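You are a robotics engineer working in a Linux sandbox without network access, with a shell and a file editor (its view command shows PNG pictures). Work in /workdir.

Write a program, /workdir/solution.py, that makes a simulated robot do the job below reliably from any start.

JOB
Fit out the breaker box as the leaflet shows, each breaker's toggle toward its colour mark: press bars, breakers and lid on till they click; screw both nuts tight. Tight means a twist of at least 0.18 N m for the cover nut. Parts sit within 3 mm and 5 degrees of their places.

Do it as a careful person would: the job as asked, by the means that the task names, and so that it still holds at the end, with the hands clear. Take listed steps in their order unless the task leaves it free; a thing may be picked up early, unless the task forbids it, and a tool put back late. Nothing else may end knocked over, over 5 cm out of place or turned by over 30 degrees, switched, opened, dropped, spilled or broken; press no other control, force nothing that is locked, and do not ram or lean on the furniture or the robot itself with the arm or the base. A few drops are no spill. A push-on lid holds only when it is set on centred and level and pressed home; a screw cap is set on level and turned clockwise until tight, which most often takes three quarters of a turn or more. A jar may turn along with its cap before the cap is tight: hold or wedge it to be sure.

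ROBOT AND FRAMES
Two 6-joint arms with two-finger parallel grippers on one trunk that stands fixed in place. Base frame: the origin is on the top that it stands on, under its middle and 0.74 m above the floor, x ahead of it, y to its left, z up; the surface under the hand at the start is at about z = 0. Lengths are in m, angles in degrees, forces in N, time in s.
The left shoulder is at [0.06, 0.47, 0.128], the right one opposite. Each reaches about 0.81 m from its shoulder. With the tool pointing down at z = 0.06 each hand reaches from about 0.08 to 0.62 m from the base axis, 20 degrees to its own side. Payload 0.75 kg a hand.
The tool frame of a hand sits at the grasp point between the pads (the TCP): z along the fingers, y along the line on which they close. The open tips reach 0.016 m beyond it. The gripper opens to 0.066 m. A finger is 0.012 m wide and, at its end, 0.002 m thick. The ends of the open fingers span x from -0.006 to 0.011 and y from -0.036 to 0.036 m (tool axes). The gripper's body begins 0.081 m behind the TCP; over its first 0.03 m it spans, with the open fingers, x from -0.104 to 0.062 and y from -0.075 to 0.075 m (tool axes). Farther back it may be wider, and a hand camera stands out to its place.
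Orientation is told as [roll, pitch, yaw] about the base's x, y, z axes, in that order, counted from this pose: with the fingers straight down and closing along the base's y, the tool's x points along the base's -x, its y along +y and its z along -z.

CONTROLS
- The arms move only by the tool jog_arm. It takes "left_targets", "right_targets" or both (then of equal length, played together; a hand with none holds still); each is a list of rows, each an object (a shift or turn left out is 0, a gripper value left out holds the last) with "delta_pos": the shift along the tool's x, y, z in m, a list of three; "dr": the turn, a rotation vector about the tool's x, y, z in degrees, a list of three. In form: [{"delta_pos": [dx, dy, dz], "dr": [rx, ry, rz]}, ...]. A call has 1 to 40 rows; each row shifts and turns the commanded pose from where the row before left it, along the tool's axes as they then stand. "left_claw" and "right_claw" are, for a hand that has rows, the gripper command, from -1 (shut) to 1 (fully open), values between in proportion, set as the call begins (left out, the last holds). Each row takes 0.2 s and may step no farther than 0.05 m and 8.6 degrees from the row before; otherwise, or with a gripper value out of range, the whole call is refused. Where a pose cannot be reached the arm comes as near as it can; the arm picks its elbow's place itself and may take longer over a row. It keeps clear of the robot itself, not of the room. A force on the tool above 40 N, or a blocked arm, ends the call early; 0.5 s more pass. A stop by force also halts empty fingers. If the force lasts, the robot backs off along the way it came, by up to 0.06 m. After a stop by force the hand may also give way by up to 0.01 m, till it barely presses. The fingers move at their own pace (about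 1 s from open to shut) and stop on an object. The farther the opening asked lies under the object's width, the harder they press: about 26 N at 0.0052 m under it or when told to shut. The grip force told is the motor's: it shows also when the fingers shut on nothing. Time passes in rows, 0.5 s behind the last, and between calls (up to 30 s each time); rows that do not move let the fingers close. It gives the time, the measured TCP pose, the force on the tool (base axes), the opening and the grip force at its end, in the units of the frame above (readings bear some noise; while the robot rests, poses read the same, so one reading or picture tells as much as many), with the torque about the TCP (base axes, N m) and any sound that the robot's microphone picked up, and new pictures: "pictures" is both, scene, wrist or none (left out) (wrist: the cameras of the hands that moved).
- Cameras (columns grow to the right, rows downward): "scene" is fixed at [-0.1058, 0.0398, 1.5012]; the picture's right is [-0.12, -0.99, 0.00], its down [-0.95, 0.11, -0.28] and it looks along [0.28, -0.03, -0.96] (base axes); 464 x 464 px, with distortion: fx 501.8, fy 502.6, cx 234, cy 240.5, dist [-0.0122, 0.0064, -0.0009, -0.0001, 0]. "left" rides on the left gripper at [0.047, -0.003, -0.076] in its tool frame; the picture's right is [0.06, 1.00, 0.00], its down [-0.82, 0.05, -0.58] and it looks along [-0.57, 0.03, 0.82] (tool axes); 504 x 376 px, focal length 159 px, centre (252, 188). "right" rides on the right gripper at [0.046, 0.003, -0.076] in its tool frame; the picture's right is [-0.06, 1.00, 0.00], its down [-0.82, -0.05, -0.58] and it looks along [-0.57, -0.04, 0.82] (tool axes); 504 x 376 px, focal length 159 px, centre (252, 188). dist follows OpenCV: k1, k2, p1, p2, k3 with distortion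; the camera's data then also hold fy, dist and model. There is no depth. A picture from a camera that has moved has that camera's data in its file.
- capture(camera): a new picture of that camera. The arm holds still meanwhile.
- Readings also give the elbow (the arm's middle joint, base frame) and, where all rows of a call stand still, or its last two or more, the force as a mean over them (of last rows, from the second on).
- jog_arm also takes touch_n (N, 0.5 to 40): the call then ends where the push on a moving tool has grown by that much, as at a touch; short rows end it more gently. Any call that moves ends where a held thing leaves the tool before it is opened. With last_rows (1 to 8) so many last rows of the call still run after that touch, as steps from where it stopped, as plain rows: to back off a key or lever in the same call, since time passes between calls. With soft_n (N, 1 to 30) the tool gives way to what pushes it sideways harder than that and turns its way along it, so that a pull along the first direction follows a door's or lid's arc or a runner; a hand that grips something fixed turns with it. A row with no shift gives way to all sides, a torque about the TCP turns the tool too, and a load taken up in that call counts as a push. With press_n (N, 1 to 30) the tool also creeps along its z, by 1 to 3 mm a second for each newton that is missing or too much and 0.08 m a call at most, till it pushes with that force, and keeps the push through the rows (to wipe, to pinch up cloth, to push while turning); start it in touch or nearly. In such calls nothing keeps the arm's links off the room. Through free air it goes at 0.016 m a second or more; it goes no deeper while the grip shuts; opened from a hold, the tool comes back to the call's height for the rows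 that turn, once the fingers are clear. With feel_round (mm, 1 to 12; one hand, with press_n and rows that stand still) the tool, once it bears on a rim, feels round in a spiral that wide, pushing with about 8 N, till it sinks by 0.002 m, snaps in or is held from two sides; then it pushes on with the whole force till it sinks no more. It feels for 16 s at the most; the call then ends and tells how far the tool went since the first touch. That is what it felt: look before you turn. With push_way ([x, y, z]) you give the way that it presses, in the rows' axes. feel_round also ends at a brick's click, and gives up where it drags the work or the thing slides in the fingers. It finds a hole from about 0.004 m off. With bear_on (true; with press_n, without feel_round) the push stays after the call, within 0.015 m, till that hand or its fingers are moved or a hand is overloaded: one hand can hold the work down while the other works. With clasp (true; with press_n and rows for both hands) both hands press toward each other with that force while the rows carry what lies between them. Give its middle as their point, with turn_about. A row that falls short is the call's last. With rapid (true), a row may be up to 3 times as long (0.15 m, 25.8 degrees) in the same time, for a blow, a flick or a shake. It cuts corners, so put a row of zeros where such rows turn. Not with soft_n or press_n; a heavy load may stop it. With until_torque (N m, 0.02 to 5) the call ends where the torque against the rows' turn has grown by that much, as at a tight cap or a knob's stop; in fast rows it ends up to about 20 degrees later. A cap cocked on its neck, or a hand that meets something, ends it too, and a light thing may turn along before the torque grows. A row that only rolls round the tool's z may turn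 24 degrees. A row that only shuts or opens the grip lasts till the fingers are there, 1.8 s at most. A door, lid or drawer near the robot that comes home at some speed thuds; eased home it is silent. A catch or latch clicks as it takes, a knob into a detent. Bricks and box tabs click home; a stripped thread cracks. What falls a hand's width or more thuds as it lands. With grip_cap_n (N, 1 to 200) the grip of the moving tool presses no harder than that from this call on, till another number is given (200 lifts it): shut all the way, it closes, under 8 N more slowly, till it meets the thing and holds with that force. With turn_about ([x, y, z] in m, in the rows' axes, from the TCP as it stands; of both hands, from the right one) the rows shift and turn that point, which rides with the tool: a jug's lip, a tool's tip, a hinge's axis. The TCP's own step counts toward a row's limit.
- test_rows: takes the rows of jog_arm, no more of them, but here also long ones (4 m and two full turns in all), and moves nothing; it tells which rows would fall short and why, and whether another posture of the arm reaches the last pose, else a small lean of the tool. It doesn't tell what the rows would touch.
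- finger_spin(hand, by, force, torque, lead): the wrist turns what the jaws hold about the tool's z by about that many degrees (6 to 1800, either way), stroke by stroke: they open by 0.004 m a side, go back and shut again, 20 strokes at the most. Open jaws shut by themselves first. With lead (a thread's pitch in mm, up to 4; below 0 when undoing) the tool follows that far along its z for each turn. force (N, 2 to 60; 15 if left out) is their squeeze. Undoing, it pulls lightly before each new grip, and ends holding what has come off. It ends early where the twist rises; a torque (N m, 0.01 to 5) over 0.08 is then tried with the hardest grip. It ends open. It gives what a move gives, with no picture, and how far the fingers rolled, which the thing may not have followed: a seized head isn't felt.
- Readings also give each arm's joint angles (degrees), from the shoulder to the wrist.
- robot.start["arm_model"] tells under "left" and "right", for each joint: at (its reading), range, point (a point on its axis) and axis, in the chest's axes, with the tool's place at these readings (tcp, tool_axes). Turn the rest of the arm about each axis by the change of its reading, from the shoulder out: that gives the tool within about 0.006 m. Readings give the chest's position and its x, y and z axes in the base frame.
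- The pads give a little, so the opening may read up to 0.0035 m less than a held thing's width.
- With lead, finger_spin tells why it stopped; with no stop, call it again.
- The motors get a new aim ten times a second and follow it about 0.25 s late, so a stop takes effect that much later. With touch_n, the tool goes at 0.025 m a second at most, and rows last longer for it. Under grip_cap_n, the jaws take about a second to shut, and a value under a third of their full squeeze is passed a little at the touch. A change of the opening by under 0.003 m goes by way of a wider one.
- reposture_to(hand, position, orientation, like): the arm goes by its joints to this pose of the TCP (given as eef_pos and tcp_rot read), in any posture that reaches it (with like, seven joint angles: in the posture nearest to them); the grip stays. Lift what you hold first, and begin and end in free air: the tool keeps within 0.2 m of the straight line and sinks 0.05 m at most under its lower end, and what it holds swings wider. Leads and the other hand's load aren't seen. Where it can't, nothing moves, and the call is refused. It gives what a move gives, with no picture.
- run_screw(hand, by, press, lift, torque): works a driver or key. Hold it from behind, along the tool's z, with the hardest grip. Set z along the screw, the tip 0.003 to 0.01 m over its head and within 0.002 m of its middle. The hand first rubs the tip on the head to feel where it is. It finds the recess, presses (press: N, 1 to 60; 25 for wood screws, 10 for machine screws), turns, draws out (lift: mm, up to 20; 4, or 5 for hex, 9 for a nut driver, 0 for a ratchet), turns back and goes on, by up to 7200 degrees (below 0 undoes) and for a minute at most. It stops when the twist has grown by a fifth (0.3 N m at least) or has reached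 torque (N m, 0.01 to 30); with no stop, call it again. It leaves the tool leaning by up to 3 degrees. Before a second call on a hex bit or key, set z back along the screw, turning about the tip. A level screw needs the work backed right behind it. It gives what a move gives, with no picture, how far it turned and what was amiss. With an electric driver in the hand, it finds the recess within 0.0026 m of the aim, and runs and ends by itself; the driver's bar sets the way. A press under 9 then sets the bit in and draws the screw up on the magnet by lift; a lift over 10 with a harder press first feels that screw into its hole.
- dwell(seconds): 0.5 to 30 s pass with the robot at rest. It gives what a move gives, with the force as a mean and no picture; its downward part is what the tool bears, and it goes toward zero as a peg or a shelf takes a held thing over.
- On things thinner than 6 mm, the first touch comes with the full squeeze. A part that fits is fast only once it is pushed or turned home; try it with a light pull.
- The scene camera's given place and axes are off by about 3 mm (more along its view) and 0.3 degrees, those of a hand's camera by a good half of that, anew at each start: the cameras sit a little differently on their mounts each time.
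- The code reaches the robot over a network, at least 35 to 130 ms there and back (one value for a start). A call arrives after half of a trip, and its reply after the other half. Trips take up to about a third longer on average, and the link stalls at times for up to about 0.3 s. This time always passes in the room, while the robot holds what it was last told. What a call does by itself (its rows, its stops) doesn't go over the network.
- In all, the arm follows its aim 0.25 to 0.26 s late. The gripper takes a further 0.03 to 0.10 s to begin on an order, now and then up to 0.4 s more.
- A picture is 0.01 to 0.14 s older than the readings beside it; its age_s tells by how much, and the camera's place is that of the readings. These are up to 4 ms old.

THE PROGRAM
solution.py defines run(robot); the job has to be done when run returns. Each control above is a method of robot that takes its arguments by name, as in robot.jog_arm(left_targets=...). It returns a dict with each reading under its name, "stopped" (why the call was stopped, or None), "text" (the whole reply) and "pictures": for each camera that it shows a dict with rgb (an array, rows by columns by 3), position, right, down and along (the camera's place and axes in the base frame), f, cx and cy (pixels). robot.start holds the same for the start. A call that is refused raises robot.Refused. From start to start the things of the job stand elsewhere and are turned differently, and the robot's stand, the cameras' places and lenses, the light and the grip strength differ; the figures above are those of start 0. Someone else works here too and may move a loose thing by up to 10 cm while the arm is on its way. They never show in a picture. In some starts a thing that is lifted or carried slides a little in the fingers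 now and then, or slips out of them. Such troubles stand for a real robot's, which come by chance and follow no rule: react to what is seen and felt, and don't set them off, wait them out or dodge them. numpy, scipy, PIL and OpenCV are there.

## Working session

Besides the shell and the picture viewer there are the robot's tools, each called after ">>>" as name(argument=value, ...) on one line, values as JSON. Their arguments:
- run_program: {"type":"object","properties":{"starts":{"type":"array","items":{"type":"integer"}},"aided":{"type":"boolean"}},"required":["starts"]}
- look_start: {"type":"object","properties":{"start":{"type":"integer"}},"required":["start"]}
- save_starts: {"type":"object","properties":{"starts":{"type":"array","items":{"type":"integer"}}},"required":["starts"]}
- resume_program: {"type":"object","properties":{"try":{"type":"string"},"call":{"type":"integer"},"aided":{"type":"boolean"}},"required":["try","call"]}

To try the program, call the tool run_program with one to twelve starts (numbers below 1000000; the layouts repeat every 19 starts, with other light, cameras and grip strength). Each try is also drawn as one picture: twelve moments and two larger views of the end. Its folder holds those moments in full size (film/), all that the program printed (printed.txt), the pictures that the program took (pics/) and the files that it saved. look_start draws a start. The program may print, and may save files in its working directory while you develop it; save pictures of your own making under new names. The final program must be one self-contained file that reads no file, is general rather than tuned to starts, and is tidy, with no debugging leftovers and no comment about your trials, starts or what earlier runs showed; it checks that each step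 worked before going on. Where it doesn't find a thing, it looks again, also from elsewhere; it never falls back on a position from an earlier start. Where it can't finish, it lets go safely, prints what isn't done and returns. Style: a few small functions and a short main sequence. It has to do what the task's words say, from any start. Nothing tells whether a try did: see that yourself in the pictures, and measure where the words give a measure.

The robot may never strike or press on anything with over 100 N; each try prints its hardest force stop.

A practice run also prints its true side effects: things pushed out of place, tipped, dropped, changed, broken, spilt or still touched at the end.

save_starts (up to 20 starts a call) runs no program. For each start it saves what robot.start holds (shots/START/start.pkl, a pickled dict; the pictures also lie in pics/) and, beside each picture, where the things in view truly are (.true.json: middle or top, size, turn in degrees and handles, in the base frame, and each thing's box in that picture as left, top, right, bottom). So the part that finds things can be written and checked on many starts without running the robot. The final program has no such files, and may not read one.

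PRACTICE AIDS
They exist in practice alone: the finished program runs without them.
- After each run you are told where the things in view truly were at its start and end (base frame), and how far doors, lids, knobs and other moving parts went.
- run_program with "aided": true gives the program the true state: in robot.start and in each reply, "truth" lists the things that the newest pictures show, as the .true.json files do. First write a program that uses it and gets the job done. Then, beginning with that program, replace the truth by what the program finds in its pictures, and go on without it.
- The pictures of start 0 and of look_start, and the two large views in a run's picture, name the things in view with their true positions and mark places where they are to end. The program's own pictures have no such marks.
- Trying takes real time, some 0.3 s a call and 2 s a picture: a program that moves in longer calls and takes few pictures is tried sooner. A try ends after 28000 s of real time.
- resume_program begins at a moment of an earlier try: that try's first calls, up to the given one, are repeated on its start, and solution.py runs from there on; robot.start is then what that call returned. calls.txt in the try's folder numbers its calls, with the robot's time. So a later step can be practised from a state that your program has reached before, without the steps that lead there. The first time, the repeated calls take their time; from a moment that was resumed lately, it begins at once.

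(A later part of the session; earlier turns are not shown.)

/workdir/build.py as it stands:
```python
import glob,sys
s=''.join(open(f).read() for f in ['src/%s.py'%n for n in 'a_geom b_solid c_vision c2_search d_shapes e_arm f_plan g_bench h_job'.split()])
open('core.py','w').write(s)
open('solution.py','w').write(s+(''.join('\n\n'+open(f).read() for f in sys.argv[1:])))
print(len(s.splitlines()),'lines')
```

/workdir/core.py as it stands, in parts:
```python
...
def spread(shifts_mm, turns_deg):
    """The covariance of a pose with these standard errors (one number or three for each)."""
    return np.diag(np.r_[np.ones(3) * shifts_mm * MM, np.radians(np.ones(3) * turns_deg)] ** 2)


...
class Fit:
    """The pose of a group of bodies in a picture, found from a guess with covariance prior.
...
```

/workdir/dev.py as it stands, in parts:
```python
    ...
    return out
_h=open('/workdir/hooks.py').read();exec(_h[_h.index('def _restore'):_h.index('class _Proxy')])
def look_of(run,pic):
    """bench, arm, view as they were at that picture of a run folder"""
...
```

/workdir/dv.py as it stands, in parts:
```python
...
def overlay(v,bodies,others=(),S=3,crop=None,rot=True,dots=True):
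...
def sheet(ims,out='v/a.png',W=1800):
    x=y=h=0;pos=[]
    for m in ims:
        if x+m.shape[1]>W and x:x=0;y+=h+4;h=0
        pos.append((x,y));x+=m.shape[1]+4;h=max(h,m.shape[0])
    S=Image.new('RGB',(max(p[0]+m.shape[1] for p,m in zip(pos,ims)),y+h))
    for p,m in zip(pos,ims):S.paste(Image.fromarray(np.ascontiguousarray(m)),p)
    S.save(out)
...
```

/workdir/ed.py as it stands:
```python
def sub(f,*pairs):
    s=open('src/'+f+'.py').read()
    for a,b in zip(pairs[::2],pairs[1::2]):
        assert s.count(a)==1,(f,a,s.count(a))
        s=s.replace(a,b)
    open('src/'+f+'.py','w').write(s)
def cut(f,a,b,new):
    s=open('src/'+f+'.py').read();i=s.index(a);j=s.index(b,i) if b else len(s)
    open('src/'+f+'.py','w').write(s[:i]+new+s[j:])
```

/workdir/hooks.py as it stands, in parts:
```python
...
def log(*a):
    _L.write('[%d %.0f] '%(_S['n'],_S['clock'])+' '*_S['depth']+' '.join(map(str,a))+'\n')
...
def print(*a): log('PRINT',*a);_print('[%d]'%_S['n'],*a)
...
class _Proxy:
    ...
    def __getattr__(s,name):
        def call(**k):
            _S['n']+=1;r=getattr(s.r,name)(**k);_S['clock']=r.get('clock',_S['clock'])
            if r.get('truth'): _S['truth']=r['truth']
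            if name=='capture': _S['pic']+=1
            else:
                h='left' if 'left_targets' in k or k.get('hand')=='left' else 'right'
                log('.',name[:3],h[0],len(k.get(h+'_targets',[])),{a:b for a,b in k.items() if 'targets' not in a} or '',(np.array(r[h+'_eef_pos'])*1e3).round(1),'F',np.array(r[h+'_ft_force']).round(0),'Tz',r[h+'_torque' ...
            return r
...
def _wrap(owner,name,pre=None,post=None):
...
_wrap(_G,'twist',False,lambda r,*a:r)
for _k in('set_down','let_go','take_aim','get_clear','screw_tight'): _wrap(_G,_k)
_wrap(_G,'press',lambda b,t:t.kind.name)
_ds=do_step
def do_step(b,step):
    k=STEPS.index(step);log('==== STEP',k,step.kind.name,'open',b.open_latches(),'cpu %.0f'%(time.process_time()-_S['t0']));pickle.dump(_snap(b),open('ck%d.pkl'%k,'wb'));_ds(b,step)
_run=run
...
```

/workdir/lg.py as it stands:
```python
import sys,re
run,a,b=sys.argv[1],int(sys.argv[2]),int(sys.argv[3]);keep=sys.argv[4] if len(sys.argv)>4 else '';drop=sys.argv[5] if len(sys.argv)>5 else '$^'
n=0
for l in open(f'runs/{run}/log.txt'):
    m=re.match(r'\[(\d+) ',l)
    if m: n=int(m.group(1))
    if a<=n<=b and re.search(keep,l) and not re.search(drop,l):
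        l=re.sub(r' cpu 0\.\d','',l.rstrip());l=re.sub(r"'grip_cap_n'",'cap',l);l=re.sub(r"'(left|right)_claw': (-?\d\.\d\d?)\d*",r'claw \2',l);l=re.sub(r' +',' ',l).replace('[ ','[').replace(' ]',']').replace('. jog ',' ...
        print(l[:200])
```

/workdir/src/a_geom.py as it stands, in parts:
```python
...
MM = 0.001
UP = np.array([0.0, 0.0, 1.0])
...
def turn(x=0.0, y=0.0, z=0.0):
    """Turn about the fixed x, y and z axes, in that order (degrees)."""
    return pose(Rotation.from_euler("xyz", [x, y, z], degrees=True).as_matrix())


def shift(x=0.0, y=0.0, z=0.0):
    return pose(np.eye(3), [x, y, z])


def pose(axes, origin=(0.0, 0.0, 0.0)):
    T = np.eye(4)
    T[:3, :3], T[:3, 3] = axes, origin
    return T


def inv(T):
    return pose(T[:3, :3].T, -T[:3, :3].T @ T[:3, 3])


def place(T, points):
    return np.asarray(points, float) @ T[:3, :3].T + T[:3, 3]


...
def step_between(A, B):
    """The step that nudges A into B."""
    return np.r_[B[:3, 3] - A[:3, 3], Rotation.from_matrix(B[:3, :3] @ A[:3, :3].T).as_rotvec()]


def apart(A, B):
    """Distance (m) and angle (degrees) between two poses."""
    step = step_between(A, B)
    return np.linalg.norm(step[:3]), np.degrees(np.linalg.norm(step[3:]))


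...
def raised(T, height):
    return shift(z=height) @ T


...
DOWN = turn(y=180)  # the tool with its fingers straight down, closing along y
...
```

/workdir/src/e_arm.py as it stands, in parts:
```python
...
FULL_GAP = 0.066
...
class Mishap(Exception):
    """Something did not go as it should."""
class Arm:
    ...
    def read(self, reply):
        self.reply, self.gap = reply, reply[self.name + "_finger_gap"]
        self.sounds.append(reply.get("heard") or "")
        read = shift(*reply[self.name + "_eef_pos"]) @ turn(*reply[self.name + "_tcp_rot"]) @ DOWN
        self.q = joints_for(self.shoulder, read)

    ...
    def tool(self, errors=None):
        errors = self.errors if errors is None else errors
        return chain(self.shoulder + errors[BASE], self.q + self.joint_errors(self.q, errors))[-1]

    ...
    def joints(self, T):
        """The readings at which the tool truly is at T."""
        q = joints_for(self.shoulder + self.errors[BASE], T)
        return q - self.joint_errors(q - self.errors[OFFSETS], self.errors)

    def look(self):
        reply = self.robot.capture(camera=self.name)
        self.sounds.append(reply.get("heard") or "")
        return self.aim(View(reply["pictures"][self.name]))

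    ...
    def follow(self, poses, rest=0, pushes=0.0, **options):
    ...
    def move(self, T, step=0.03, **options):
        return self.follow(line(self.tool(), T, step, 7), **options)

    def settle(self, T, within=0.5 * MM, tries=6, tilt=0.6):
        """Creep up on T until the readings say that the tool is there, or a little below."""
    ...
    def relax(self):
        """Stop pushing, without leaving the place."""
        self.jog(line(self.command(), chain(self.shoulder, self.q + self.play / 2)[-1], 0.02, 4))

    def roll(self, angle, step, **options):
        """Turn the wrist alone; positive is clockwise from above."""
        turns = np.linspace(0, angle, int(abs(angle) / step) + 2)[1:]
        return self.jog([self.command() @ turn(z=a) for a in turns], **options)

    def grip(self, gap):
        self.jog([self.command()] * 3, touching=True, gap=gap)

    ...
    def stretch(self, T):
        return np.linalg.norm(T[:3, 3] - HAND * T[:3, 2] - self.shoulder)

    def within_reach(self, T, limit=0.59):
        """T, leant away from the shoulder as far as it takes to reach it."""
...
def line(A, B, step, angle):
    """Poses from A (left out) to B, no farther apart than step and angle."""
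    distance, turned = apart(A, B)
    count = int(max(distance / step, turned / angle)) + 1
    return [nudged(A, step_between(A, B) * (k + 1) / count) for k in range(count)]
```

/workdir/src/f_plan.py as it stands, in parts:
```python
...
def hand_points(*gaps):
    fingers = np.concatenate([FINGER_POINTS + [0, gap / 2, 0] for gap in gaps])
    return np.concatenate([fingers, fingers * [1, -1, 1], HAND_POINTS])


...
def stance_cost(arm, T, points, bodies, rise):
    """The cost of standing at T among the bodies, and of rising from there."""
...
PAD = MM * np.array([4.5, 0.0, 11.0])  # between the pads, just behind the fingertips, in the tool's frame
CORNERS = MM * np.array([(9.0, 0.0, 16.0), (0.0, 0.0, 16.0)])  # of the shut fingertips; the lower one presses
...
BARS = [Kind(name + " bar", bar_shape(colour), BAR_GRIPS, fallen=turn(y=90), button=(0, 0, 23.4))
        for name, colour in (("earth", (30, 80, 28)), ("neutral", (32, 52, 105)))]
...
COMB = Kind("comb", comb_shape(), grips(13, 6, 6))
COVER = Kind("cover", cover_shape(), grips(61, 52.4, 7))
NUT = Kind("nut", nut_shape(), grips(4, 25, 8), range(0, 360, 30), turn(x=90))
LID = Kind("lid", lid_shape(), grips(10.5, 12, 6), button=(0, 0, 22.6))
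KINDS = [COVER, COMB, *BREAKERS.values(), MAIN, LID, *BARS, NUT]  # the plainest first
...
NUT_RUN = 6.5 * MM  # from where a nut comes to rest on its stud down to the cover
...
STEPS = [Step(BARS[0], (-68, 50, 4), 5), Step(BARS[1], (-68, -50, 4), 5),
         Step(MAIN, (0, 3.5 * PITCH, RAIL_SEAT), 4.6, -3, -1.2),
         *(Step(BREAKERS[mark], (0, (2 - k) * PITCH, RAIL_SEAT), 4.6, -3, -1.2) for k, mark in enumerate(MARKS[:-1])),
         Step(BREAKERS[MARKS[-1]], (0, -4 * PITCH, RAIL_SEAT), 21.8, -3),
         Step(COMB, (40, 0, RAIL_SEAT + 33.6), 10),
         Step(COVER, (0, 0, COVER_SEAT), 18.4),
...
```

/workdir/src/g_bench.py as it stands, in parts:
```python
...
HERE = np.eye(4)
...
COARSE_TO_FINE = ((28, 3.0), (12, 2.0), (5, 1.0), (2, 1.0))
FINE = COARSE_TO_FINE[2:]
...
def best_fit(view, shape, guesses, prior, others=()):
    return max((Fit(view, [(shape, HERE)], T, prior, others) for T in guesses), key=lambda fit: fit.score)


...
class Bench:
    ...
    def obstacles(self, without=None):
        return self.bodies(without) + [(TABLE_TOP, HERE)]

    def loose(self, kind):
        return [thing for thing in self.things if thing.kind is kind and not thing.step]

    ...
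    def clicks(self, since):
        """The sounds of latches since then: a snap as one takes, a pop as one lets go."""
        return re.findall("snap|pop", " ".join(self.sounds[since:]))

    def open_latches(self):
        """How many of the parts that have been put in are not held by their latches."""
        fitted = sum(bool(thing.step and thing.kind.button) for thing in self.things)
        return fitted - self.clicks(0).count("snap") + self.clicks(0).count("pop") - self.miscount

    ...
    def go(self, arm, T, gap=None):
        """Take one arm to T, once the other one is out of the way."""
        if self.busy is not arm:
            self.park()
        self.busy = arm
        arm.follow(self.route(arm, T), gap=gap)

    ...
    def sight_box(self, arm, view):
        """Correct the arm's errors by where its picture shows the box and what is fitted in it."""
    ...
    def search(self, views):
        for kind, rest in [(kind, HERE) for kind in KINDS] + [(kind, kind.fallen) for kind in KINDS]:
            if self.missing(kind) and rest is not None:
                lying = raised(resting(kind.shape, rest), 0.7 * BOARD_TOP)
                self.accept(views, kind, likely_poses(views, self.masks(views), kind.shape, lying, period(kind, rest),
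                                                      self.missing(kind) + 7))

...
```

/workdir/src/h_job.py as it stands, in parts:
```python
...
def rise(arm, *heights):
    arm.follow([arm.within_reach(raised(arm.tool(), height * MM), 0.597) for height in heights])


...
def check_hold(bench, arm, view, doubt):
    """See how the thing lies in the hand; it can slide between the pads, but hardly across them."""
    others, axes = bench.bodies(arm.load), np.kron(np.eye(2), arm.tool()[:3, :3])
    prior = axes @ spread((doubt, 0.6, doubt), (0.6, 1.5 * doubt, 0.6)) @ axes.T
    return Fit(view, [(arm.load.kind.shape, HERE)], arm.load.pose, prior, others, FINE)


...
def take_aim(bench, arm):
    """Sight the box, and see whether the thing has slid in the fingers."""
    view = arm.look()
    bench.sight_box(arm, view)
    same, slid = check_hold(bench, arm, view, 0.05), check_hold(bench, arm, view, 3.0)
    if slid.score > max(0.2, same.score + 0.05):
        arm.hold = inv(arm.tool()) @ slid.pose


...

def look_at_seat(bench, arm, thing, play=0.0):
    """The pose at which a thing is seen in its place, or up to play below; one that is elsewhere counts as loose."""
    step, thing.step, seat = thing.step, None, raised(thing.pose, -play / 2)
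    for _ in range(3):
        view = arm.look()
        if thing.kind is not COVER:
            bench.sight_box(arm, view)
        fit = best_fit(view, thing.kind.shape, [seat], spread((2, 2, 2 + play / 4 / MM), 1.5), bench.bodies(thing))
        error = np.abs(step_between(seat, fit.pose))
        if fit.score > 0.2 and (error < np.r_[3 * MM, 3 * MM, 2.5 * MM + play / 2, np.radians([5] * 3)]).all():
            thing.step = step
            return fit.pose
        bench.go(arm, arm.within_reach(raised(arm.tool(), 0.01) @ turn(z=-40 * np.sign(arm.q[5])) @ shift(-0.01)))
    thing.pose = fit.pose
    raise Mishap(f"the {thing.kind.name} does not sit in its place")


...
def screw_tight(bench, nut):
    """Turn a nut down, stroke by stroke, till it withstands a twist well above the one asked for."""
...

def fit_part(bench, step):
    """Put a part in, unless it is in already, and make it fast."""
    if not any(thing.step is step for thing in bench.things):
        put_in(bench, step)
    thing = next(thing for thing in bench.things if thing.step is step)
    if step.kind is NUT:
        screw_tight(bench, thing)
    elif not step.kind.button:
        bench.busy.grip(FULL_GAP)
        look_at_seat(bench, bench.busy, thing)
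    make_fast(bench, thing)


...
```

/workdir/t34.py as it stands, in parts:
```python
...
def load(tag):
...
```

```bash
cd /workdir; python3 lg.py 018_start21 0 410 'STEP|PRINT|HEARD|> press|sink' | cut -c1-130
```

```text
[69 117] ==== STEP 0 earth bar open 0 cpu 63
[90 176] r 6 [244.4 80.1 42] F [-0 -2 12] Tz 0.05 gap 11.1 HEARD snap
[90 176] < sink h 0.0 off [0.4 0.3 1.9] [0.3 -0.1 0]
[92 178] ==== STEP 1 neutral bar open 0 cpu 68
[115 211] l 4 [244 -29.8 40.9] F [-3 9 10] Tz 0.05 gap 11.1 HEARD snap
[115 211] < sink h 0.0 off [-0.2 -0.6 0.1] [0.2 0.2 -0.1]
[117 214] ==== STEP 2 main block open 0 cpu 70
[138 248] r 6 [313.9 90.2 83.9] F [4 2 8] Tz 0.26 gap 44.8 HEARD snap
[138 248] < sink h 0.0 off [-0.1 0.5 0.8] [0.2 -0.2 -0.1]
[140 251] ==== STEP 3 blue breaker open 0 cpu 71
[164 282] r 4 [313.4 62 85.9] F [-2 -5 9] Tz -0.05 gap 44.4 HEARD snap
[164 282] < sink h 0.0 off [-0.2 1 0.4] [0.1 0.1 -0]
[166 285] ==== STEP 4 red breaker open 0 cpu 73
[190 314] r 5 [312.9 44.3 83.7] F [3 4 6] Tz 0.04 gap 44.4 HEARD snap
[190 314] < sink h 0.0 off [-0.2 1.4 0.4] [0.5 0 -0]
[192 317] ==== STEP 5 yellow breaker open 0 cpu 75
[212 342] r 5 [313 26.8 85.4] F [3 1 8] Tz 0.21 gap 44.4 HEARD snap
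[212 342] < sink h 0.0 off [0.2 1.1 0.4] [-0.1 -0.2 -0.2]
[214 345] ==== STEP 6 yellow breaker open 0 cpu 78
[234 371] r 6 [313.1 8.6 84.1] F [3 2 12] Tz 0.12 gap 44.4 HEARD snap
[234 371] < sink h 0.0 off [0.3 1.5 0.6] [0.3 -0.2 0.3]
[236 374] ==== STEP 7 blue breaker open 0 cpu 80
[254 395] r 1 [313.4 -10.2 90.8] F [1 1 -0] Tz 0.03 gap 44.4 HEARD pop
[258 399] r 5 [312.8 -12.9 84.9] F [1 1 6] Tz 0.17 gap 44.4 HEARD snap
[258 399] < sink h 0.0 off [-0.1 -0.5 0.2] [0 -0.1 -0.1]
[260 402] > press yellow breaker
[266 408] r 4 [321.1 6.8 105.2] F [-6 -9 12] Tz -0.1 gap 0.0 HEARD snap
[267 410] ==== STEP 8 red breaker open 0 cpu 82
[285 436] r 5 [312.9 -35.4 81.4] F [1 1 13] Tz 0.12 gap 44.4 HEARD snap
[285 436] < sink h 0.0 off [-0.3 1.1 0.2] [0 0 -0]
[287 439] ==== STEP 9 yellow breaker open 0 cpu 84
[306 461] r 6 [312.5 -55.1 96] F [0 1 2] Tz 0.04 gap 44.4 HEARD pop, pop
[308 464] r 6 [312.8 -54.8 80.8] F [-1 -2 10] Tz -0.03 gap 44.4 HEARD snap
[308 464] < sink h 0.0 off [0.2 0.1 0.4] [0.2 -0.1 -0.1]
[310 467] > press red breaker
[315 472] r 5 [320 -36.9 101.7] F [0 -4 12] Tz 0.15 gap 0.0 HEARD snap
[316 474] > press blue breaker
[321 479] r 4 [321.8 -18.3 101.9] F [1 -2 9] Tz 0.14 gap 0.0 HEARD snap
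[322 480] ==== STEP 10 comb open 0 cpu 86
[347 512] < sink h 0.6 off [-0.5 1 0.6] [0.1 -0 -0]
[350 516] l 5 [353.4 30.3 126.1] F [1 -0 -4] Tz 0.05 gap 11.1 HEARD pop
[354 521] > press yellow breaker
[362 532] l 5 [319.3 30.4 129.8] F [-0 -1 -4] Tz 0.04 gap 0.0 HEARD pop
[362 532] > press yellow breaker
[367 537] l 4 [323.5 30.8 103.8] F [-2 2 10] Tz -0.11 gap 0.0 HEARD snap
[368 539] > press red breaker
[373 544] l 4 [321.9 48.5 103.5] F [0 -1 8] Tz -0.1 gap 0.0 HEARD snap
[374 546] ==== STEP 11 cover open 0 cpu 91
[402 586] < sink h 0.0 off [-0.6 1.1 -0.2] [0.3 0.1 -0]
[407 591] ==== STEP 12 nut open 0 cpu 94
```

```bash
cd /workdir; cat > /tmp/e1.py <<'EOF'
exec(open('/workdir/ed.py').read())
cut('h_job','def look_at_seat','def fit_part','''def look_at_seat(bench, arm, thing, play=0.0, within=3 * MM):
    """The pose at which a thing is seen in its place, or up to play below; one that is elsewhere counts as loose."""
    step, thing.step, seat = thing.step, None, raised(thing.pose, -play / 2)
    for _ in range(3):
        view = arm.look()
        if thing.kind is not COVER:
            bench.sight_box(arm, view)
        fit = best_fit(view, thing.kind.shape, [seat], spread((2, 2, 2 + play / 4 / MM), 1.5), bench.bodies(thing))
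        error = np.abs(step_between(seat, fit.pose))
        if fit.score > 0.2 and (error < np.r_[within, within, 2.5 * MM + play / 2, np.radians([5] * 3)]).all():
            thing.step = step
            return fit.pose
        bench.go(arm, arm.within_reach(raised(arm.tool(), 0.01) @ turn(z=-40 * np.sign(arm.q[5])) @ shift(-0.01)))
    thing.pose = fit.pose
    raise Mishap(f"the {thing.kind.name} does not sit in its place")


def press(bench, thing, push):
    """Press a part down with the shut fingertips, and harder by push if it does not click; gives the clicks."""
    point, bodies = place(thing.pose, MM * np.array(thing.kind.button)), bench.obstacles(thing)
    ways = [(arm, shift(*point) @ turn(z=yaw) @ turn(y=-lean) @ DOWN @ shift(*-CORNERS[int(lean < 0)]))
            for arm in bench.arms for yaw in (-90, 90) for lean in range(-45, 50, 5) if abs(lean) >= 10]
    costs = [stance_cost(arm, T, hand_points(0), bodies, 0.03) + 2 * (arm is not bench.busy) + apart(T, arm.tool())[1] / 180
             for arm, T in ways]
    if min(costs) == np.inf:
        return []
    arm, T = ways[np.argmin(costs)]
    bench.go(arm, raised(T, 0.028), FULL_GAP / 2)
    bench.sight_box(arm, arm.look())
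    arm.move(raised(T, 0.018), 0.004, gap=0)
    arm.settle(raised(T, 0.014), 0.8 * MM, 3)
    since = len(bench.sounds)
    arm.follow(line(arm.tool(), raised(T, 0.003), 0.004, 3) + [T], touching=True)
    if push and "snap" not in bench.clicks(since):
        arm.follow([T] * 4, 1, pushes=np.linspace(push / 2, push, 4), touching=True)
    arm.relax()
    rise(arm, 2, 6, 14, 28)
    return bench.clicks(since)


def make_fast(bench, thing):
    """Press the part and those beside it, the nearest first and lightly at first, while a latch is open."""
    row = [other for other in bench.things if other.step and other.step.lane and thing.kind not in (*BARS, LID)] or [thing]
    row.sort(key=lambda other: apart(other.pose, thing.pose)[0])
    if row[0] is thing and bench.clicks(0)[-1:] == ["snap"]:
        row.append(row.pop(0))
    for push, suspect in itertools.product((0, 10) if row[0].step.lane else (14, 20, 25), row):
        for _ in range(4):
            if bench.open_latches() <= 0:
                return
            if press(bench, suspect, push)[-1:] != ["pop"]:
                break
    if bench.open_latches() > 0:
        if thing.kind.button:
            bench.go(bench.busy, bench.busy.within_reach(raised(thing.pose, 0.125) @ DOWN), FULL_GAP)
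            look_at_seat(bench, bench.busy, thing, within=1.4 * MM)
        print(f"A latch near the {thing.kind.name} has not been heard to take again.")
        bench.miscount += bench.open_latches()


STROKE, NUT_GAP = 310, 0.04


def twist(arm, angle, step, torque):
    """One clockwise stroke on a nut, and back with the fingers open; True if the nut withstood the torque."""
    arm.grip(0)
    stopped = abs(arm.gap - 0.023) < 0.003 and arm.roll(angle, step, touching=True, until_torque=torque)
    if abs(arm.gap - 0.023) >= 0.003:
        raise Mishap("the fingers have no hold on the nut")
    arm.grip(NUT_GAP)
    arm.roll(-STROKE / 2 - np.degrees(arm.q[5]), 23)
    return bool(stopped) and "torque" in stopped


def screw_down(bench, nut):
    """Turn a nut till it withstands a twist well above the one asked for; False if a latch lets go before that."""
    arm = min(bench.arms, key=lambda arm: arm.stretch(nut.pose))
    T = shift(*nut.pose[:3, 3] + (25 * MM - NUT_RUN) * UP) @ DOWN
    T = T @ turn(z=-STROKE / 2 - np.degrees(arm.joints(T)[5]))
    bench.go(arm, raised(T, 0.03), FULL_GAP)
    T = shift(*look_at_seat(bench, arm, nut, NUT_RUN)[:2, 3] - nut.pose[:2, 3]) @ T
    bench.go(arm, raised(T, 0.022), NUT_GAP)
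    arm.settle(raised(T, 0.017), 0.7 * MM, 3)
    arm.move(T, 0.005)
    for _ in range(16):
        arm.settle(T @ shift(-MM), 1.2 * MM, 2, 1.5)
        tight = twist(arm, STROKE, 23, 0.15)
        if tight:
            arm.settle(T @ shift(-3 * MM), 1.2 * MM, 3, 1.5)
            tight = twist(arm, 60, 4, 0.27)
        if tight or bench.open_latches() > 0:
            break
    else:
        raise Mishap("the nut does not get tight")
    arm.move(raised(T, 0.03), 0.008)
    arm.grip(FULL_GAP)
    if tight and look_at_seat(bench, arm, nut, NUT_RUN)[2, 3] > nut.pose[2, 3] - NUT_RUN / 2:
        raise Mishap("the nut is stuck above the cover")
    return tight


''')
sub('h_job','''    if step.kind is NUT:
        screw_tight(bench, thing)
    elif''','''    if step.kind is NUT:
        while not screw_down(bench, thing):
            make_fast(bench, thing)
        thing.pose = raised(bench.box @ step.seat, -NUT_RUN)
    elif''')
# wider search for a thing that has slid
sub('h_job','''    return Fit(view, [(arm.load.kind.shape, HERE)], arm.load.pose, prior, others, FINE)''',
'''    return Fit(view, [(arm.load.kind.shape, HERE)], arm.load.pose, prior, others, FINE if doubt < 4 else COARSE_TO_FINE)''',
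'''    same, slid = check_hold(bench, arm, view, 0.05), check_hold(bench, arm, view, 3.0)
    if slid.score > max(0.2, same.score + 0.05):
        arm.hold = inv(arm.tool()) @ slid.pose
''','''    same, *slid = (check_hold(bench, arm, view, doubt) for doubt in (0.05, 3.0, 8.0))
    best = max(slid, key=lambda fit: fit.score)
    if best.score > max(0.25, same.score + 0.05):
        arm.hold = inv(arm.tool()) @ best.pose
''')
EOF
python3 /tmp/e1.py; python3 - <<'EOF'
s=open('/workdir/hooks.py').read()
s=s.replace("'get_clear','screw_tight')","'get_clear','screw_down')").replace("_wrap(_G,'press',lambda b,t:t.kind.name)","_wrap(_G,'press',lambda b,t,p:'%s y%.0f push %d'%(t.kind.name,t.step.seat[1,3]*1e3,p))")
s=s.replace("_S['n']+=1;r=getattr","""
            if _S['clock']>_S.get('cap',1500) or _S['clock']-_S.get('tstep',0)>420: raise RuntimeError('dev cap')
            _S['n']+=1;r=getattr""".lstrip())
s=s.replace("k=STEPS.index(step);log(","k=STEPS.index(step);_S['tstep']=_S['clock'];log(")
open('/workdir/hooks.py','w').write(s)
EOF
grep -n "dev cap" -B2 -A3 hooks.py; cat r36.sh; sed -n 1,40p t31.py; cat runs/018_start21/calls.txt | sed -n '1,6p' | cut -c1-300
```

```text
29-    def __getattr__(s,name):
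30-        def call(**k):
31:            if _S['clock']>_S.get('cap',1500) or _S['clock']-_S.get('tstep',0)>420: raise RuntimeError('dev cap')
32-            _S['n']+=1;r=getattr(s.r,name)(**k);_S['clock']=r.get('clock',_S['clock'])
33-            if r.get('truth'): _S['truth']=r['truth']
34-            if name=='capture': _S['pic']+=1
export OMP_NUM_THREADS=1 OPENBLAS_NUM_THREADS=1; (python3 $1 017_start0 015_start2 015_start3 015_start4 015_start5 015_start7 > o1.txt 2>&1 & python3 $1 017_start1 015_start9 015_start12 015_start13 015_start17 015_start18 > o2.txt 2>&1; wait); cat o1.txt o2.txt
exec(open('dev.py').read())
for n in map(int,sys.argv[1:]):
    t0=time.time();b=Bench(Fake(n));tr=truth_of(n);c=[t for t in tr if t['name']=='busbar comb'][0]['centre'];fixed_for(b,shift(c[0]-.195,c[1],.009))
    b.things=[Thing(NAMES[t['name']],tpose(t)) for t in tr if t['name'] in NAMES];o=[];worst=[]
    def sim(arm,T,tag):
        P=b.route(arm,T);pts=hand_points(arm.gap)
        if arm.load: pts=np.r_[pts,place(arm.hold,arm.load.kind.points)]
        room=min(clearance(arm_points(arm,p,pts),b.bodies(arm.load)) for p in P);aw=max(awkwardness(arm,p) for p in P)
        if room<.004 or aw==np.inf: worst.append('%s room %.0f aw %.0f h %.2f'%(tag,room*1e3,aw,max(p[2,3] for p in P)))
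        arm.q=arm.joints(T)
    for a in b.arms: a.q=a.joints(parking_pose(a))
    for st in STEPS:
        goal=b.box@st.seat
        try:
            for k in range(4):
                m=plan(b,st.kind,goal);a=m.arm;lean=np.degrees(np.arccos(-m.grip.tool[2,2]))
                o.append('%s:%s%.0f/%.1f%s'%(st.kind.name[:3],a.name[0],lean,m.cost,'' if m.final else '(via %.2f %.2f)'%tuple(m.end[:2,3])))
                for x in b.arms:
                    if x is not a: sim(x,parking_pose(x),'park')
                a.gap=m.grip.opening;sim(a,a.within_reach(raised(m.start@m.grip.tool,.05)),st.kind.name+' to');a.gap=m.grip.width
                a.load,a.hold=m.thing,inv(m.grip.tool);sim(a,raised(m.end@m.grip.tool,st.kind.shape.high[2]+.012 if m.final else .03),st.kind.name+' carry');a.load=None;m.thing.pose=m.end
                if m.final: m.thing.step=st;break
        except Mishap as e: o.append('!!'+str(e))
    print(n,' '.join(o),'%.0fs'%(time.time()-t0),worst,flush=True)
1 3.3 s jog_arm
2 6.0 s jog_arm
3 6.1 s capture
4 13.0 s jog_arm
5 13.1 s capture
6 17.3 s jog_arm
```

```bash
cd /workdir; python3 - <<'EOF'
exec(open('/workdir/ed.py').read())
sub('h_job','bench.busy.within_reach(raised(thing.pose, 0.125) @ DOWN)','bench.busy.within_reach(raised(thing.pose, thing.kind.shape.high[2] + 0.05) @ DOWN)')
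EOF
python3 build.py hooks.py; cat > t40.py <<'EOF'
exec(open('dev.py').read())
rng=np.random.default_rng(1)
for run in sys.argv[1:]:
  L=pickle.load(open(f'runs/{run}/looks.pkl','rb'));seen={}
  for l in L:
    a=[a for a in l['arms'] if a['name']==l['arm']][0]
    if a['load'] is None: continue
    k=l['things'][a['load']]['kind'];seen[k]=seen.get(k,0)+1
    if seen[k]!=2: continue
    b,a,v=look_of(run,l['pic']);b.sight_box(a,v);H=a.hold;o=[]
    s0=check_hold(b,a,v,.05).score
    for dx,dz,ang in((0,3,0),(0,6,0),(0,10,0),(4,0,0),(0,0,8),(0,0,16),(3,4,-10),(-5,5,12)):
        P=shift(*PAD)@shift(dx*MM,0,-dz*MM)@turn(y=ang)@shift(*-PAD);a.hold=P@H;t=time.time()
        same,*slid=(check_hold(b,a,v,d) for d in(.05,3.,8.));best=max(slid,key=lambda f:f.score)
        if best.score>max(.25,same.score+.05): a.hold=inv(a.tool())@best.pose
        d,an=apart(a.hold,H);o.append('%.1f/%.0f(%.2f>%.2f)'%(d*1e3,an,same.score,best.score))
    print(a.load.kind.name[:6],'%.2f'%s0,' '.join(o),'%.1fs'%(time.time()-t),flush=True)
EOF
export OMP_NUM_THREADS=1 OPENBLAS_NUM_THREADS=1; (python3 t40.py 018_start19 > o1.txt 2>&1 & python3 t40.py 018_start21 > o2.txt 2>&1; wait); cat o1.txt o2.txt
```

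```text
1511 lines
earth  0.32 0.6/3(0.23>0.33) 2.9/3(0.13>0.25) 10.0/0(0.11>0.25) 4.0/0(0.21>0.25) 0.9/4(0.28>0.34) 2.5/14(0.18>0.28) 6.7/14(0.20>0.29) 3.5/12(0.22>0.27) 0.2s
neutra 0.39 0.5/1(0.26>0.40) 0.9/2(0.13>0.38) 4.8/11(0.12>0.33) 5.7/5(0.23>0.28) 0.4/1(0.29>0.40) 4.6/19(0.18>0.25) 4.8/11(0.22>0.34) 7.1/1(0.22>0.38) 0.2s
main b 0.61 0.1/0(0.32>0.62) 0.8/1(0.14>0.58) 0.8/1(0.12>0.58) 0.6/1(0.22>0.54) 1.0/1(0.27>0.57) 0.8/1(0.15>0.58) 0.1/0(0.29>0.58) 0.9/1(0.14>0.53) 0.2s
blue b 0.48 0.2/0(0.16>0.49) 0.1/0(0.06>0.48) 0.2/0(0.06>0.49) 0.1/0(0.09>0.48) 0.1/0(0.32>0.49) 0.1/0(0.26>0.49) 0.2/0(0.13>0.48) 0.1/0(0.05>0.49) 0.2s
red br 0.50 0.2/0(0.17>0.50) 0.2/0(0.07>0.51) 0.2/0(0.06>0.51) 0.2/0(0.09>0.51) 0.2/0(0.32>0.51) 12.4/14(0.26>0.36) 0.1/0(0.17>0.50) 0.2/0(0.04>0.51) 0.2s
yellow 0.47 0.1/0(0.15>0.48) 0.1/0(0.07>0.47) 0.1/0(0.08>0.46) 0.1/0(0.11>0.48) 0.1/0(0.29>0.48) 12.0/14(0.23>0.30) 0.1/0(0.13>0.47) 0.1/0(0.07>0.48) 0.3s
comb 0.51 5.8/4(0.47>0.55) 5.4/4(0.43>0.53) 4.8/4(0.39>0.53) 4.7/6(0.49>0.54) 2.9/8(0.51>0.54) 7.6/7(0.46>0.55) 4.2/3(0.39>0.52) 7.1/5(0.44>0.53) 0.2s
cover 0.75 0.1/0(0.38>0.75) 0.1/0(0.23>0.75) 0.1/0(0.13>0.75) 0.1/0(0.55>0.75) 0.0/0(0.13>0.75) 0.4/0(0.10>0.74) 0.6/0(0.13>0.74) 0.0/0(0.10>0.75) 0.7s
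nut 0.23 5.6/2(0.16>0.59) 5.4/2(0.10>0.59) 5.3/2(0.04>0.60) 5.5/3(0.02>0.60) 5.3/3(0.27>0.58) 5.6/2(0.27>0.59) 5.3/3(0.21>0.60) 5.4/2(0.05>0.57) 0.2s
lid 0.71 2.3/1(0.43>0.72) 2.3/1(0.30>0.72) 2.4/1(0.24>0.72) 2.3/1(0.63>0.72) 2.2/1(0.45>0.72) 0.5/0(0.19>0.72) 2.2/1(0.41>0.72) 0.7/0(0.14>0.72) 0.3s
earth  0.32 3.0/2(0.17>0.34) 6.2/6(0.11>0.31) 10.0/0(0.11>0.22) 5.4/10(0.18>0.28) 3.2/5(0.24>0.34) 2.2/2(0.15>0.36) 5.4/10(0.16>0.29) 6.1/6(0.14>0.31) 0.2s
neutra 0.34 1.0/2(0.22>0.30) 3.2/5(0.09>0.26) 10.0/0(0.13>0.19) 4.0/0(0.17>0.21) 1.7/4(0.27>0.37) 3.3/16(0.14>0.24) 2.3/4(0.16>0.30) 5.2/9(0.18>0.25) 0.2s
main b 0.50 0.1/0(0.19>0.52) 0.1/0(0.14>0.51) 0.1/0(0.13>0.51) 0.1/0(0.16>0.52) 0.1/0(0.20>0.51) 0.1/0(0.09>0.51) 0.1/0(0.12>0.51) 0.1/0(0.15>0.51) 0.2s
blue b 0.52 0.3/0(0.20>0.54) 0.3/1(0.12>0.54) 0.3/0(0.08>0.54) 0.2/0(0.10>0.53) 0.2/0(0.34>0.53) 0.2/0(0.28>0.53) 0.3/1(0.18>0.54) 0.2/0(0.10>0.53) 0.2s
red br 0.51 0.2/0(0.18>0.52) 0.2/0(0.09>0.51) 0.2/0(0.05>0.51) 0.2/0(0.08>0.51) 0.2/0(0.32>0.51) 14.3/16(0.32>0.34) 0.2/0(0.17>0.51) 0.2/0(0.06>0.51) 0.2s
yellow 0.47 0.1/0(0.19>0.48) 0.1/0(0.08>0.48) 0.1/0(0.07>0.47) 0.1/0(0.09>0.47) 0.1/0(0.31>0.47) 13.8/16(0.23>0.28) 0.1/0(0.18>0.47) 0.1/0(0.07>0.47) 0.3s
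comb 0.44 3.0/0(0.42>0.45) 6.0/0(0.39>0.43) 3.8/3(0.33>0.44) 4.0/0(0.43>0.44) 3.2/8(0.42>0.43) 7.2/5(0.35>0.46) 3.6/2(0.31>0.44) 4.3/3(0.38>0.43) 0.2s
cover 0.74 0.0/0(0.36>0.74) 0.0/0(0.20>0.74) 0.0/0(0.12>0.74) 0.0/0(0.65>0.74) 0.0/0(0.15>0.74) 0.0/0(0.09>0.74) 0.9/0(0.18>0.73) 0.0/0(0.10>0.74) 0.7s
nut 0.44 0.2/0(0.23>0.46) 0.7/1(0.11>0.44) 0.7/0(0.04>0.45) 1.0/0(0.06>0.46) 1.1/1(0.29>0.45) 1.1/2(0.22>0.43) 1.3/3(0.21>0.45) 1.2/1(0.08>0.42) 0.2s
```

```bash
cd /workdir; python3 lg.py 018_start19 390 420 'refit|check_hold|look pic|sink|settle|claw' | cut -c1-170; sed -n '/def overlay/,/def relocate/p' dv.py
```

```text
[390 585] look pic 101 left [266.3 -22.2 143.8] yaw 90.5 tilt 10.1
[392 597] r 26 {claw 0.24} [170.3 -266.7 78.1] F [1 1 3] Tz 0.02 gap 41.0
[393 597] look pic 102 right [170.6 -259.9 81.8] yaw -30.2 tilt 20.5
[393 597] refit nut 0.57 (0.53) [0.7 -1 0.1] [-1.3 -0.5 -1.4] | true-est [-3.1 -2.5 0.9] yaw -117 tilt 0
[397 601] < settle False [-1.6 -0.8 -2.7] [-0.6 0.3 0.1]
[398 601] look pic 103 right [170.3 -257.5 51.1] yaw -32.0 tilt 20.0
[398 601] refit nut 0.57 (0.53) [0.2 -0.2 0.8] [0.1 0.1 -0.2] | true-est [-3.4 -2.3 0.1] yaw -117 tilt 0
[401 605] r 3 {claw -1.0} [169.7 -262.7 27.9] F [2 -0 10] Tz 0.03 gap 24.8
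[403 607] look pic 104 right [171.6 -258.7 77.2] yaw -32.0 tilt 20.5
[403 607] < check_hold d1.5 0.53 n67 [-1.3 -0 1] [0.1 -0.8 -0.1] | true-est [-4.3 -2.3 0.6] yaw -116 tilt 1
[405 612] look pic 105 right [267.1 99.4 133.8] yaw -119.9 tilt 23.8
[405 612] < check_hold d0.1 0.23 n64 [0 0.5 0] [0 -0 0] | true-est [-0.2 -3.3 -1] yaw 172 tilt 5
[405 612] < check_hold d3.0 0.57 n63 [-1.7 0.1 4.1] [0 -2.2 -0] | true-est [-0.2 -3.3 -1] yaw 172 tilt 5
[408 614] < settle False [0.2 0.7 0.1] [0.1 0.1 -0]
[410 615] look pic 106 right [264.3 100.9 131.2] yaw -119.8 tilt 22.4
[410 615] < check_hold d0.1 0.58 n63 [0 0 0] [0 -0 -0] | true-est [-1.9 -6.3 2.1] yaw 172 tilt 4
[410 615] < check_hold d3.0 0.59 n64 [-0.3 -0 0.4] [0 -0.6 -0] | true-est [-1.9 -6.3 2.1] yaw 172 tilt 4
[415 620] < settle False [0.7 0.1 -2.7] [0.2 0 -0.2]
[417 623] < sink h 0.1 off [0.5 1.6 0.1] [-0.1 -0 0.1]
[419 625] r 3 {claw -0.09} [263.6 102.4 109.9] F [-3 -10 -2] Tz 0.05 gap 30.2
def overlay(v,bodies,others=(),S=3,crop=None,rot=True,dots=True):
    im=cv2.resize(v.rgb,None,fx=S,fy=S,interpolation=cv2.INTER_CUBIC).clip(0,255).astype(np.uint8)
    f=edge_matches(v,list(bodies),list(others),2,1.,2.)
    if f is not None:
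        uv=v.project(f[0])[0]
        for (a,b),c in zip((uv+.5)*S,f[2][:,f[2].shape[1]//2]):
            if dots: im[int(b)-1:int(b)+1,int(a)-1:int(a)+1]=(0,255,0) if c>.4 else (255,0,255)
        if crop=='auto': crop=(*np.maximum(uv.min(0)-12,0).astype(int),*(uv.max(0)+12).astype(int))
    if crop and crop!='auto': im=im[crop[1]*S:crop[3]*S,crop[0]*S:crop[2]*S]
    return im[::-1,::-1] if rot else im
def render(v,bodies):
    uv=np.stack(np.meshgrid(np.arange(v.size[0]),np.arange(v.size[1])),-1).astype(float)
    return cast(v,bodies,uv)[0].clip(0,255).astype(np.uint8)
def sheet(ims,out='v/a.png',W=1800):
    x=y=h=0;pos=[]
    for m in ims:
        if x+m.shape[1]>W and x:x=0;y+=h+4;h=0
        pos.append((x,y));x+=m.shape[1]+4;h=max(h,m.shape[0])
    S=Image.new('RGB',(max(p[0]+m.shape[1] for p,m in zip(pos,ims)),y+h))
    for p,m in zip(pos,ims):S.paste(Image.fromarray(np.ascontiguousarray(m)),p)
    S.save(out)
def relocate(v,T_fit,T_true): v.pose=T_true@inv(T_fit)@v.pose
```

```bash
cd /workdir; for r in 018_start19 018_start21 017_start0 017_start1; do echo $r; python3 - $r <<'EOF'
import sys,re
L=[l for l in open(f'/workdir/runs/{sys.argv[1]}/log.txt') if 'check_hold' in l or 'STEP' in l]
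o=''
for l in L:
    if 'STEP' in l: print(o);o=' '.join(l.split()[4:6])+': '
    else:
        m=re.search(r'd(\d\.\d) (\d\.\d\d).*tilt (\d+)',l) or re.search(r'd(\d\.\d) (\d\.\d\d)()',l)
        o+={'1.5':'P','0.1':' ','3.0':'/'}[m.group(1)]+m.group(2)[1:]+('(t%s)'%m.group(3) if m.group(1)!='0.1' else '')
print(o)
EOF
done
```

```text
018_start19

0 earth: P.27(t0) .32/.33(t1) .28/.28(t0)
1 neutral: P.45(t0) .39/.43(t1) .38/.38(t0)
2 main: P.70(t8) .61/.61(t1) .60/.59(t1)
3 blue: P.44(t0) .48/.48(t0) .41/.43(t0)
4 red: P.47(t1) .50/.51(t0) .43/.43(t0)
5 yellow: P.47(t0) .47/.47(t1) .40/.40(t0)
6 yellow: P.46(t1) .49/.49(t1) .40/.40(t0) .39/.40(t1)
7 blue: P.53(t1) .52/.51(t1) .43/.44(t0)
8 red: P.71(t1) .52/.53(t1) .54/.54(t0)
9 yellow: P.65(t1) .50/.50(t0) .45/.45(t0)
10 comb: P.42(t0) .51/.51(t2) .37/.39(t2)
11 cover: P.83(t1) .75/.75(t1) .77/.78(t1)
12 nut: P.53(t1) .23/.57(t5) .58/.59(t4)
13 nut: P.48(t0) .48/.50(t1) .49/.52(t1)
14 lid: P.50(t0) .71/.71(t0) .59/.59(t0)
018_start21

0 earth: P.32(t0) .32/.34(t1) .25/.29(t2)
1 neutral: P.37(t0) .34/.37(t2) .31/.37(t1)
2 main: P.50(t0) .50/.51(t1) .43/.44(t0)
3 blue: P.48(t1) .52/.54(t2) .45/.46(t0)
4 red: P.45(t0) .51/.51(t1) .42/.42(t0)
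5 yellow: P.41(t0) .47/.47(t1) .40/.40(t0)
6 yellow: P.45(t0) .46/.46(t0) .38/.38(t0)
7 blue: P.52(t0) .48/.49(t1) .44/.44(t0)
8 red: P.72(t1) .53/.53(t1) .55/.55(t1)
9 yellow: P.69(t1) .51/.52(t0) .44/.44(t1)
10 comb: P.49(t0) .44/.44(t0) .40/.41(t1)
11 cover: P.79(t1) .74/.74(t1) .75/.76(t0)
12 nut: P.51(t0) .44/.46(t1) .46/.47(t1)P.45(t7)P.59(t0) .42/.61(t3) .52/.52(t4) .15/.46(t8) .11/.18(t37) .11/.19(t38) .11/.21(t38) .20/.22(t37)P.50(t0) .52/.55(t4) .45/.48(t4) .46/.49(t4) .41/.52(t1) .21/.39(t6) .20/.59(t8) .45/.50(t1)P.21(t0) .18/.31(t6) .30/.49(t9) .52/.54(t2) .20/.48(t10)
017_start0

0 earth: P.23(t1) .31/.32(t1) .23/.24(t0)
017_start1

0 earth: P.31(t0) .29/.32(t1) .30/.32(t1)
1 neutral: P.31(t1) .37/.39(t1) .32/.36(t0)
2 main: P.34(t1) .39/.40(t2) .33/.35(t0)
3 blue: P.55(t1) .42/.43(t1) .35/.36(t0)
4 red: P.57(t1) .45/.46(t1) .38/.39(t0)
5 yellow: P.56(t1) .41/.41(t1) .41/.41(t1)
6 yellow: P.56(t1) .40/.40(t1) .42/.41(t0)
7 blue: P.56(t1) .46/.45(t1) .39/.40(t0)
8 red: P.56(t1) .47/.47(t1) .39/.39(t0)
9 yellow: P.59(t1) .43/.44(t1) .38/.38(t0)
10 comb: P.37(t0) .37/.37(t1) .26/.27(t1)
11 cover: P.80(t1) .73/.73(t1) .74/.74(t0)
12 nut: P.50(t1) .48/.49(t2) .51/.53(t1)P.53(t0) .48/.48(t1) .44/.44(t0)
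13 nut: 
```

```bash
cd /workdir; cat > t41.py <<'EOF'
exec(open('dev.py').read())
ims=[]
for run in ('018_start19','018_start21'):
  L=pickle.load(open(f'runs/{run}/looks.pkl','rb'));seen={}
  for l in L:
    a=[a for a in l['arms'] if a['name']==l['arm']][0]
    if a['load'] is None: continue
    k=l['things'][a['load']]['kind'];seen[k]=seen.get(k,0)+1
    if seen[k]!=2 or KINDS[k] not in (*BARS,COMB): continue
    b,a,v=look_of(run,l['pic']);b.sight_box(a,v);b.bodies()
    c=(190,150,320,290)
    ims+=[overlay(v,[(a.load.kind.shape,a.load.pose)],b.bodies(a.load),3,c,dots=False),overlay(v,[(a.load.kind.shape,a.load.pose)],b.bodies(a.load),3,c)]
sheet(ims,W=1600)
EOF
python3 t41.py
```

```text
(no output)
```

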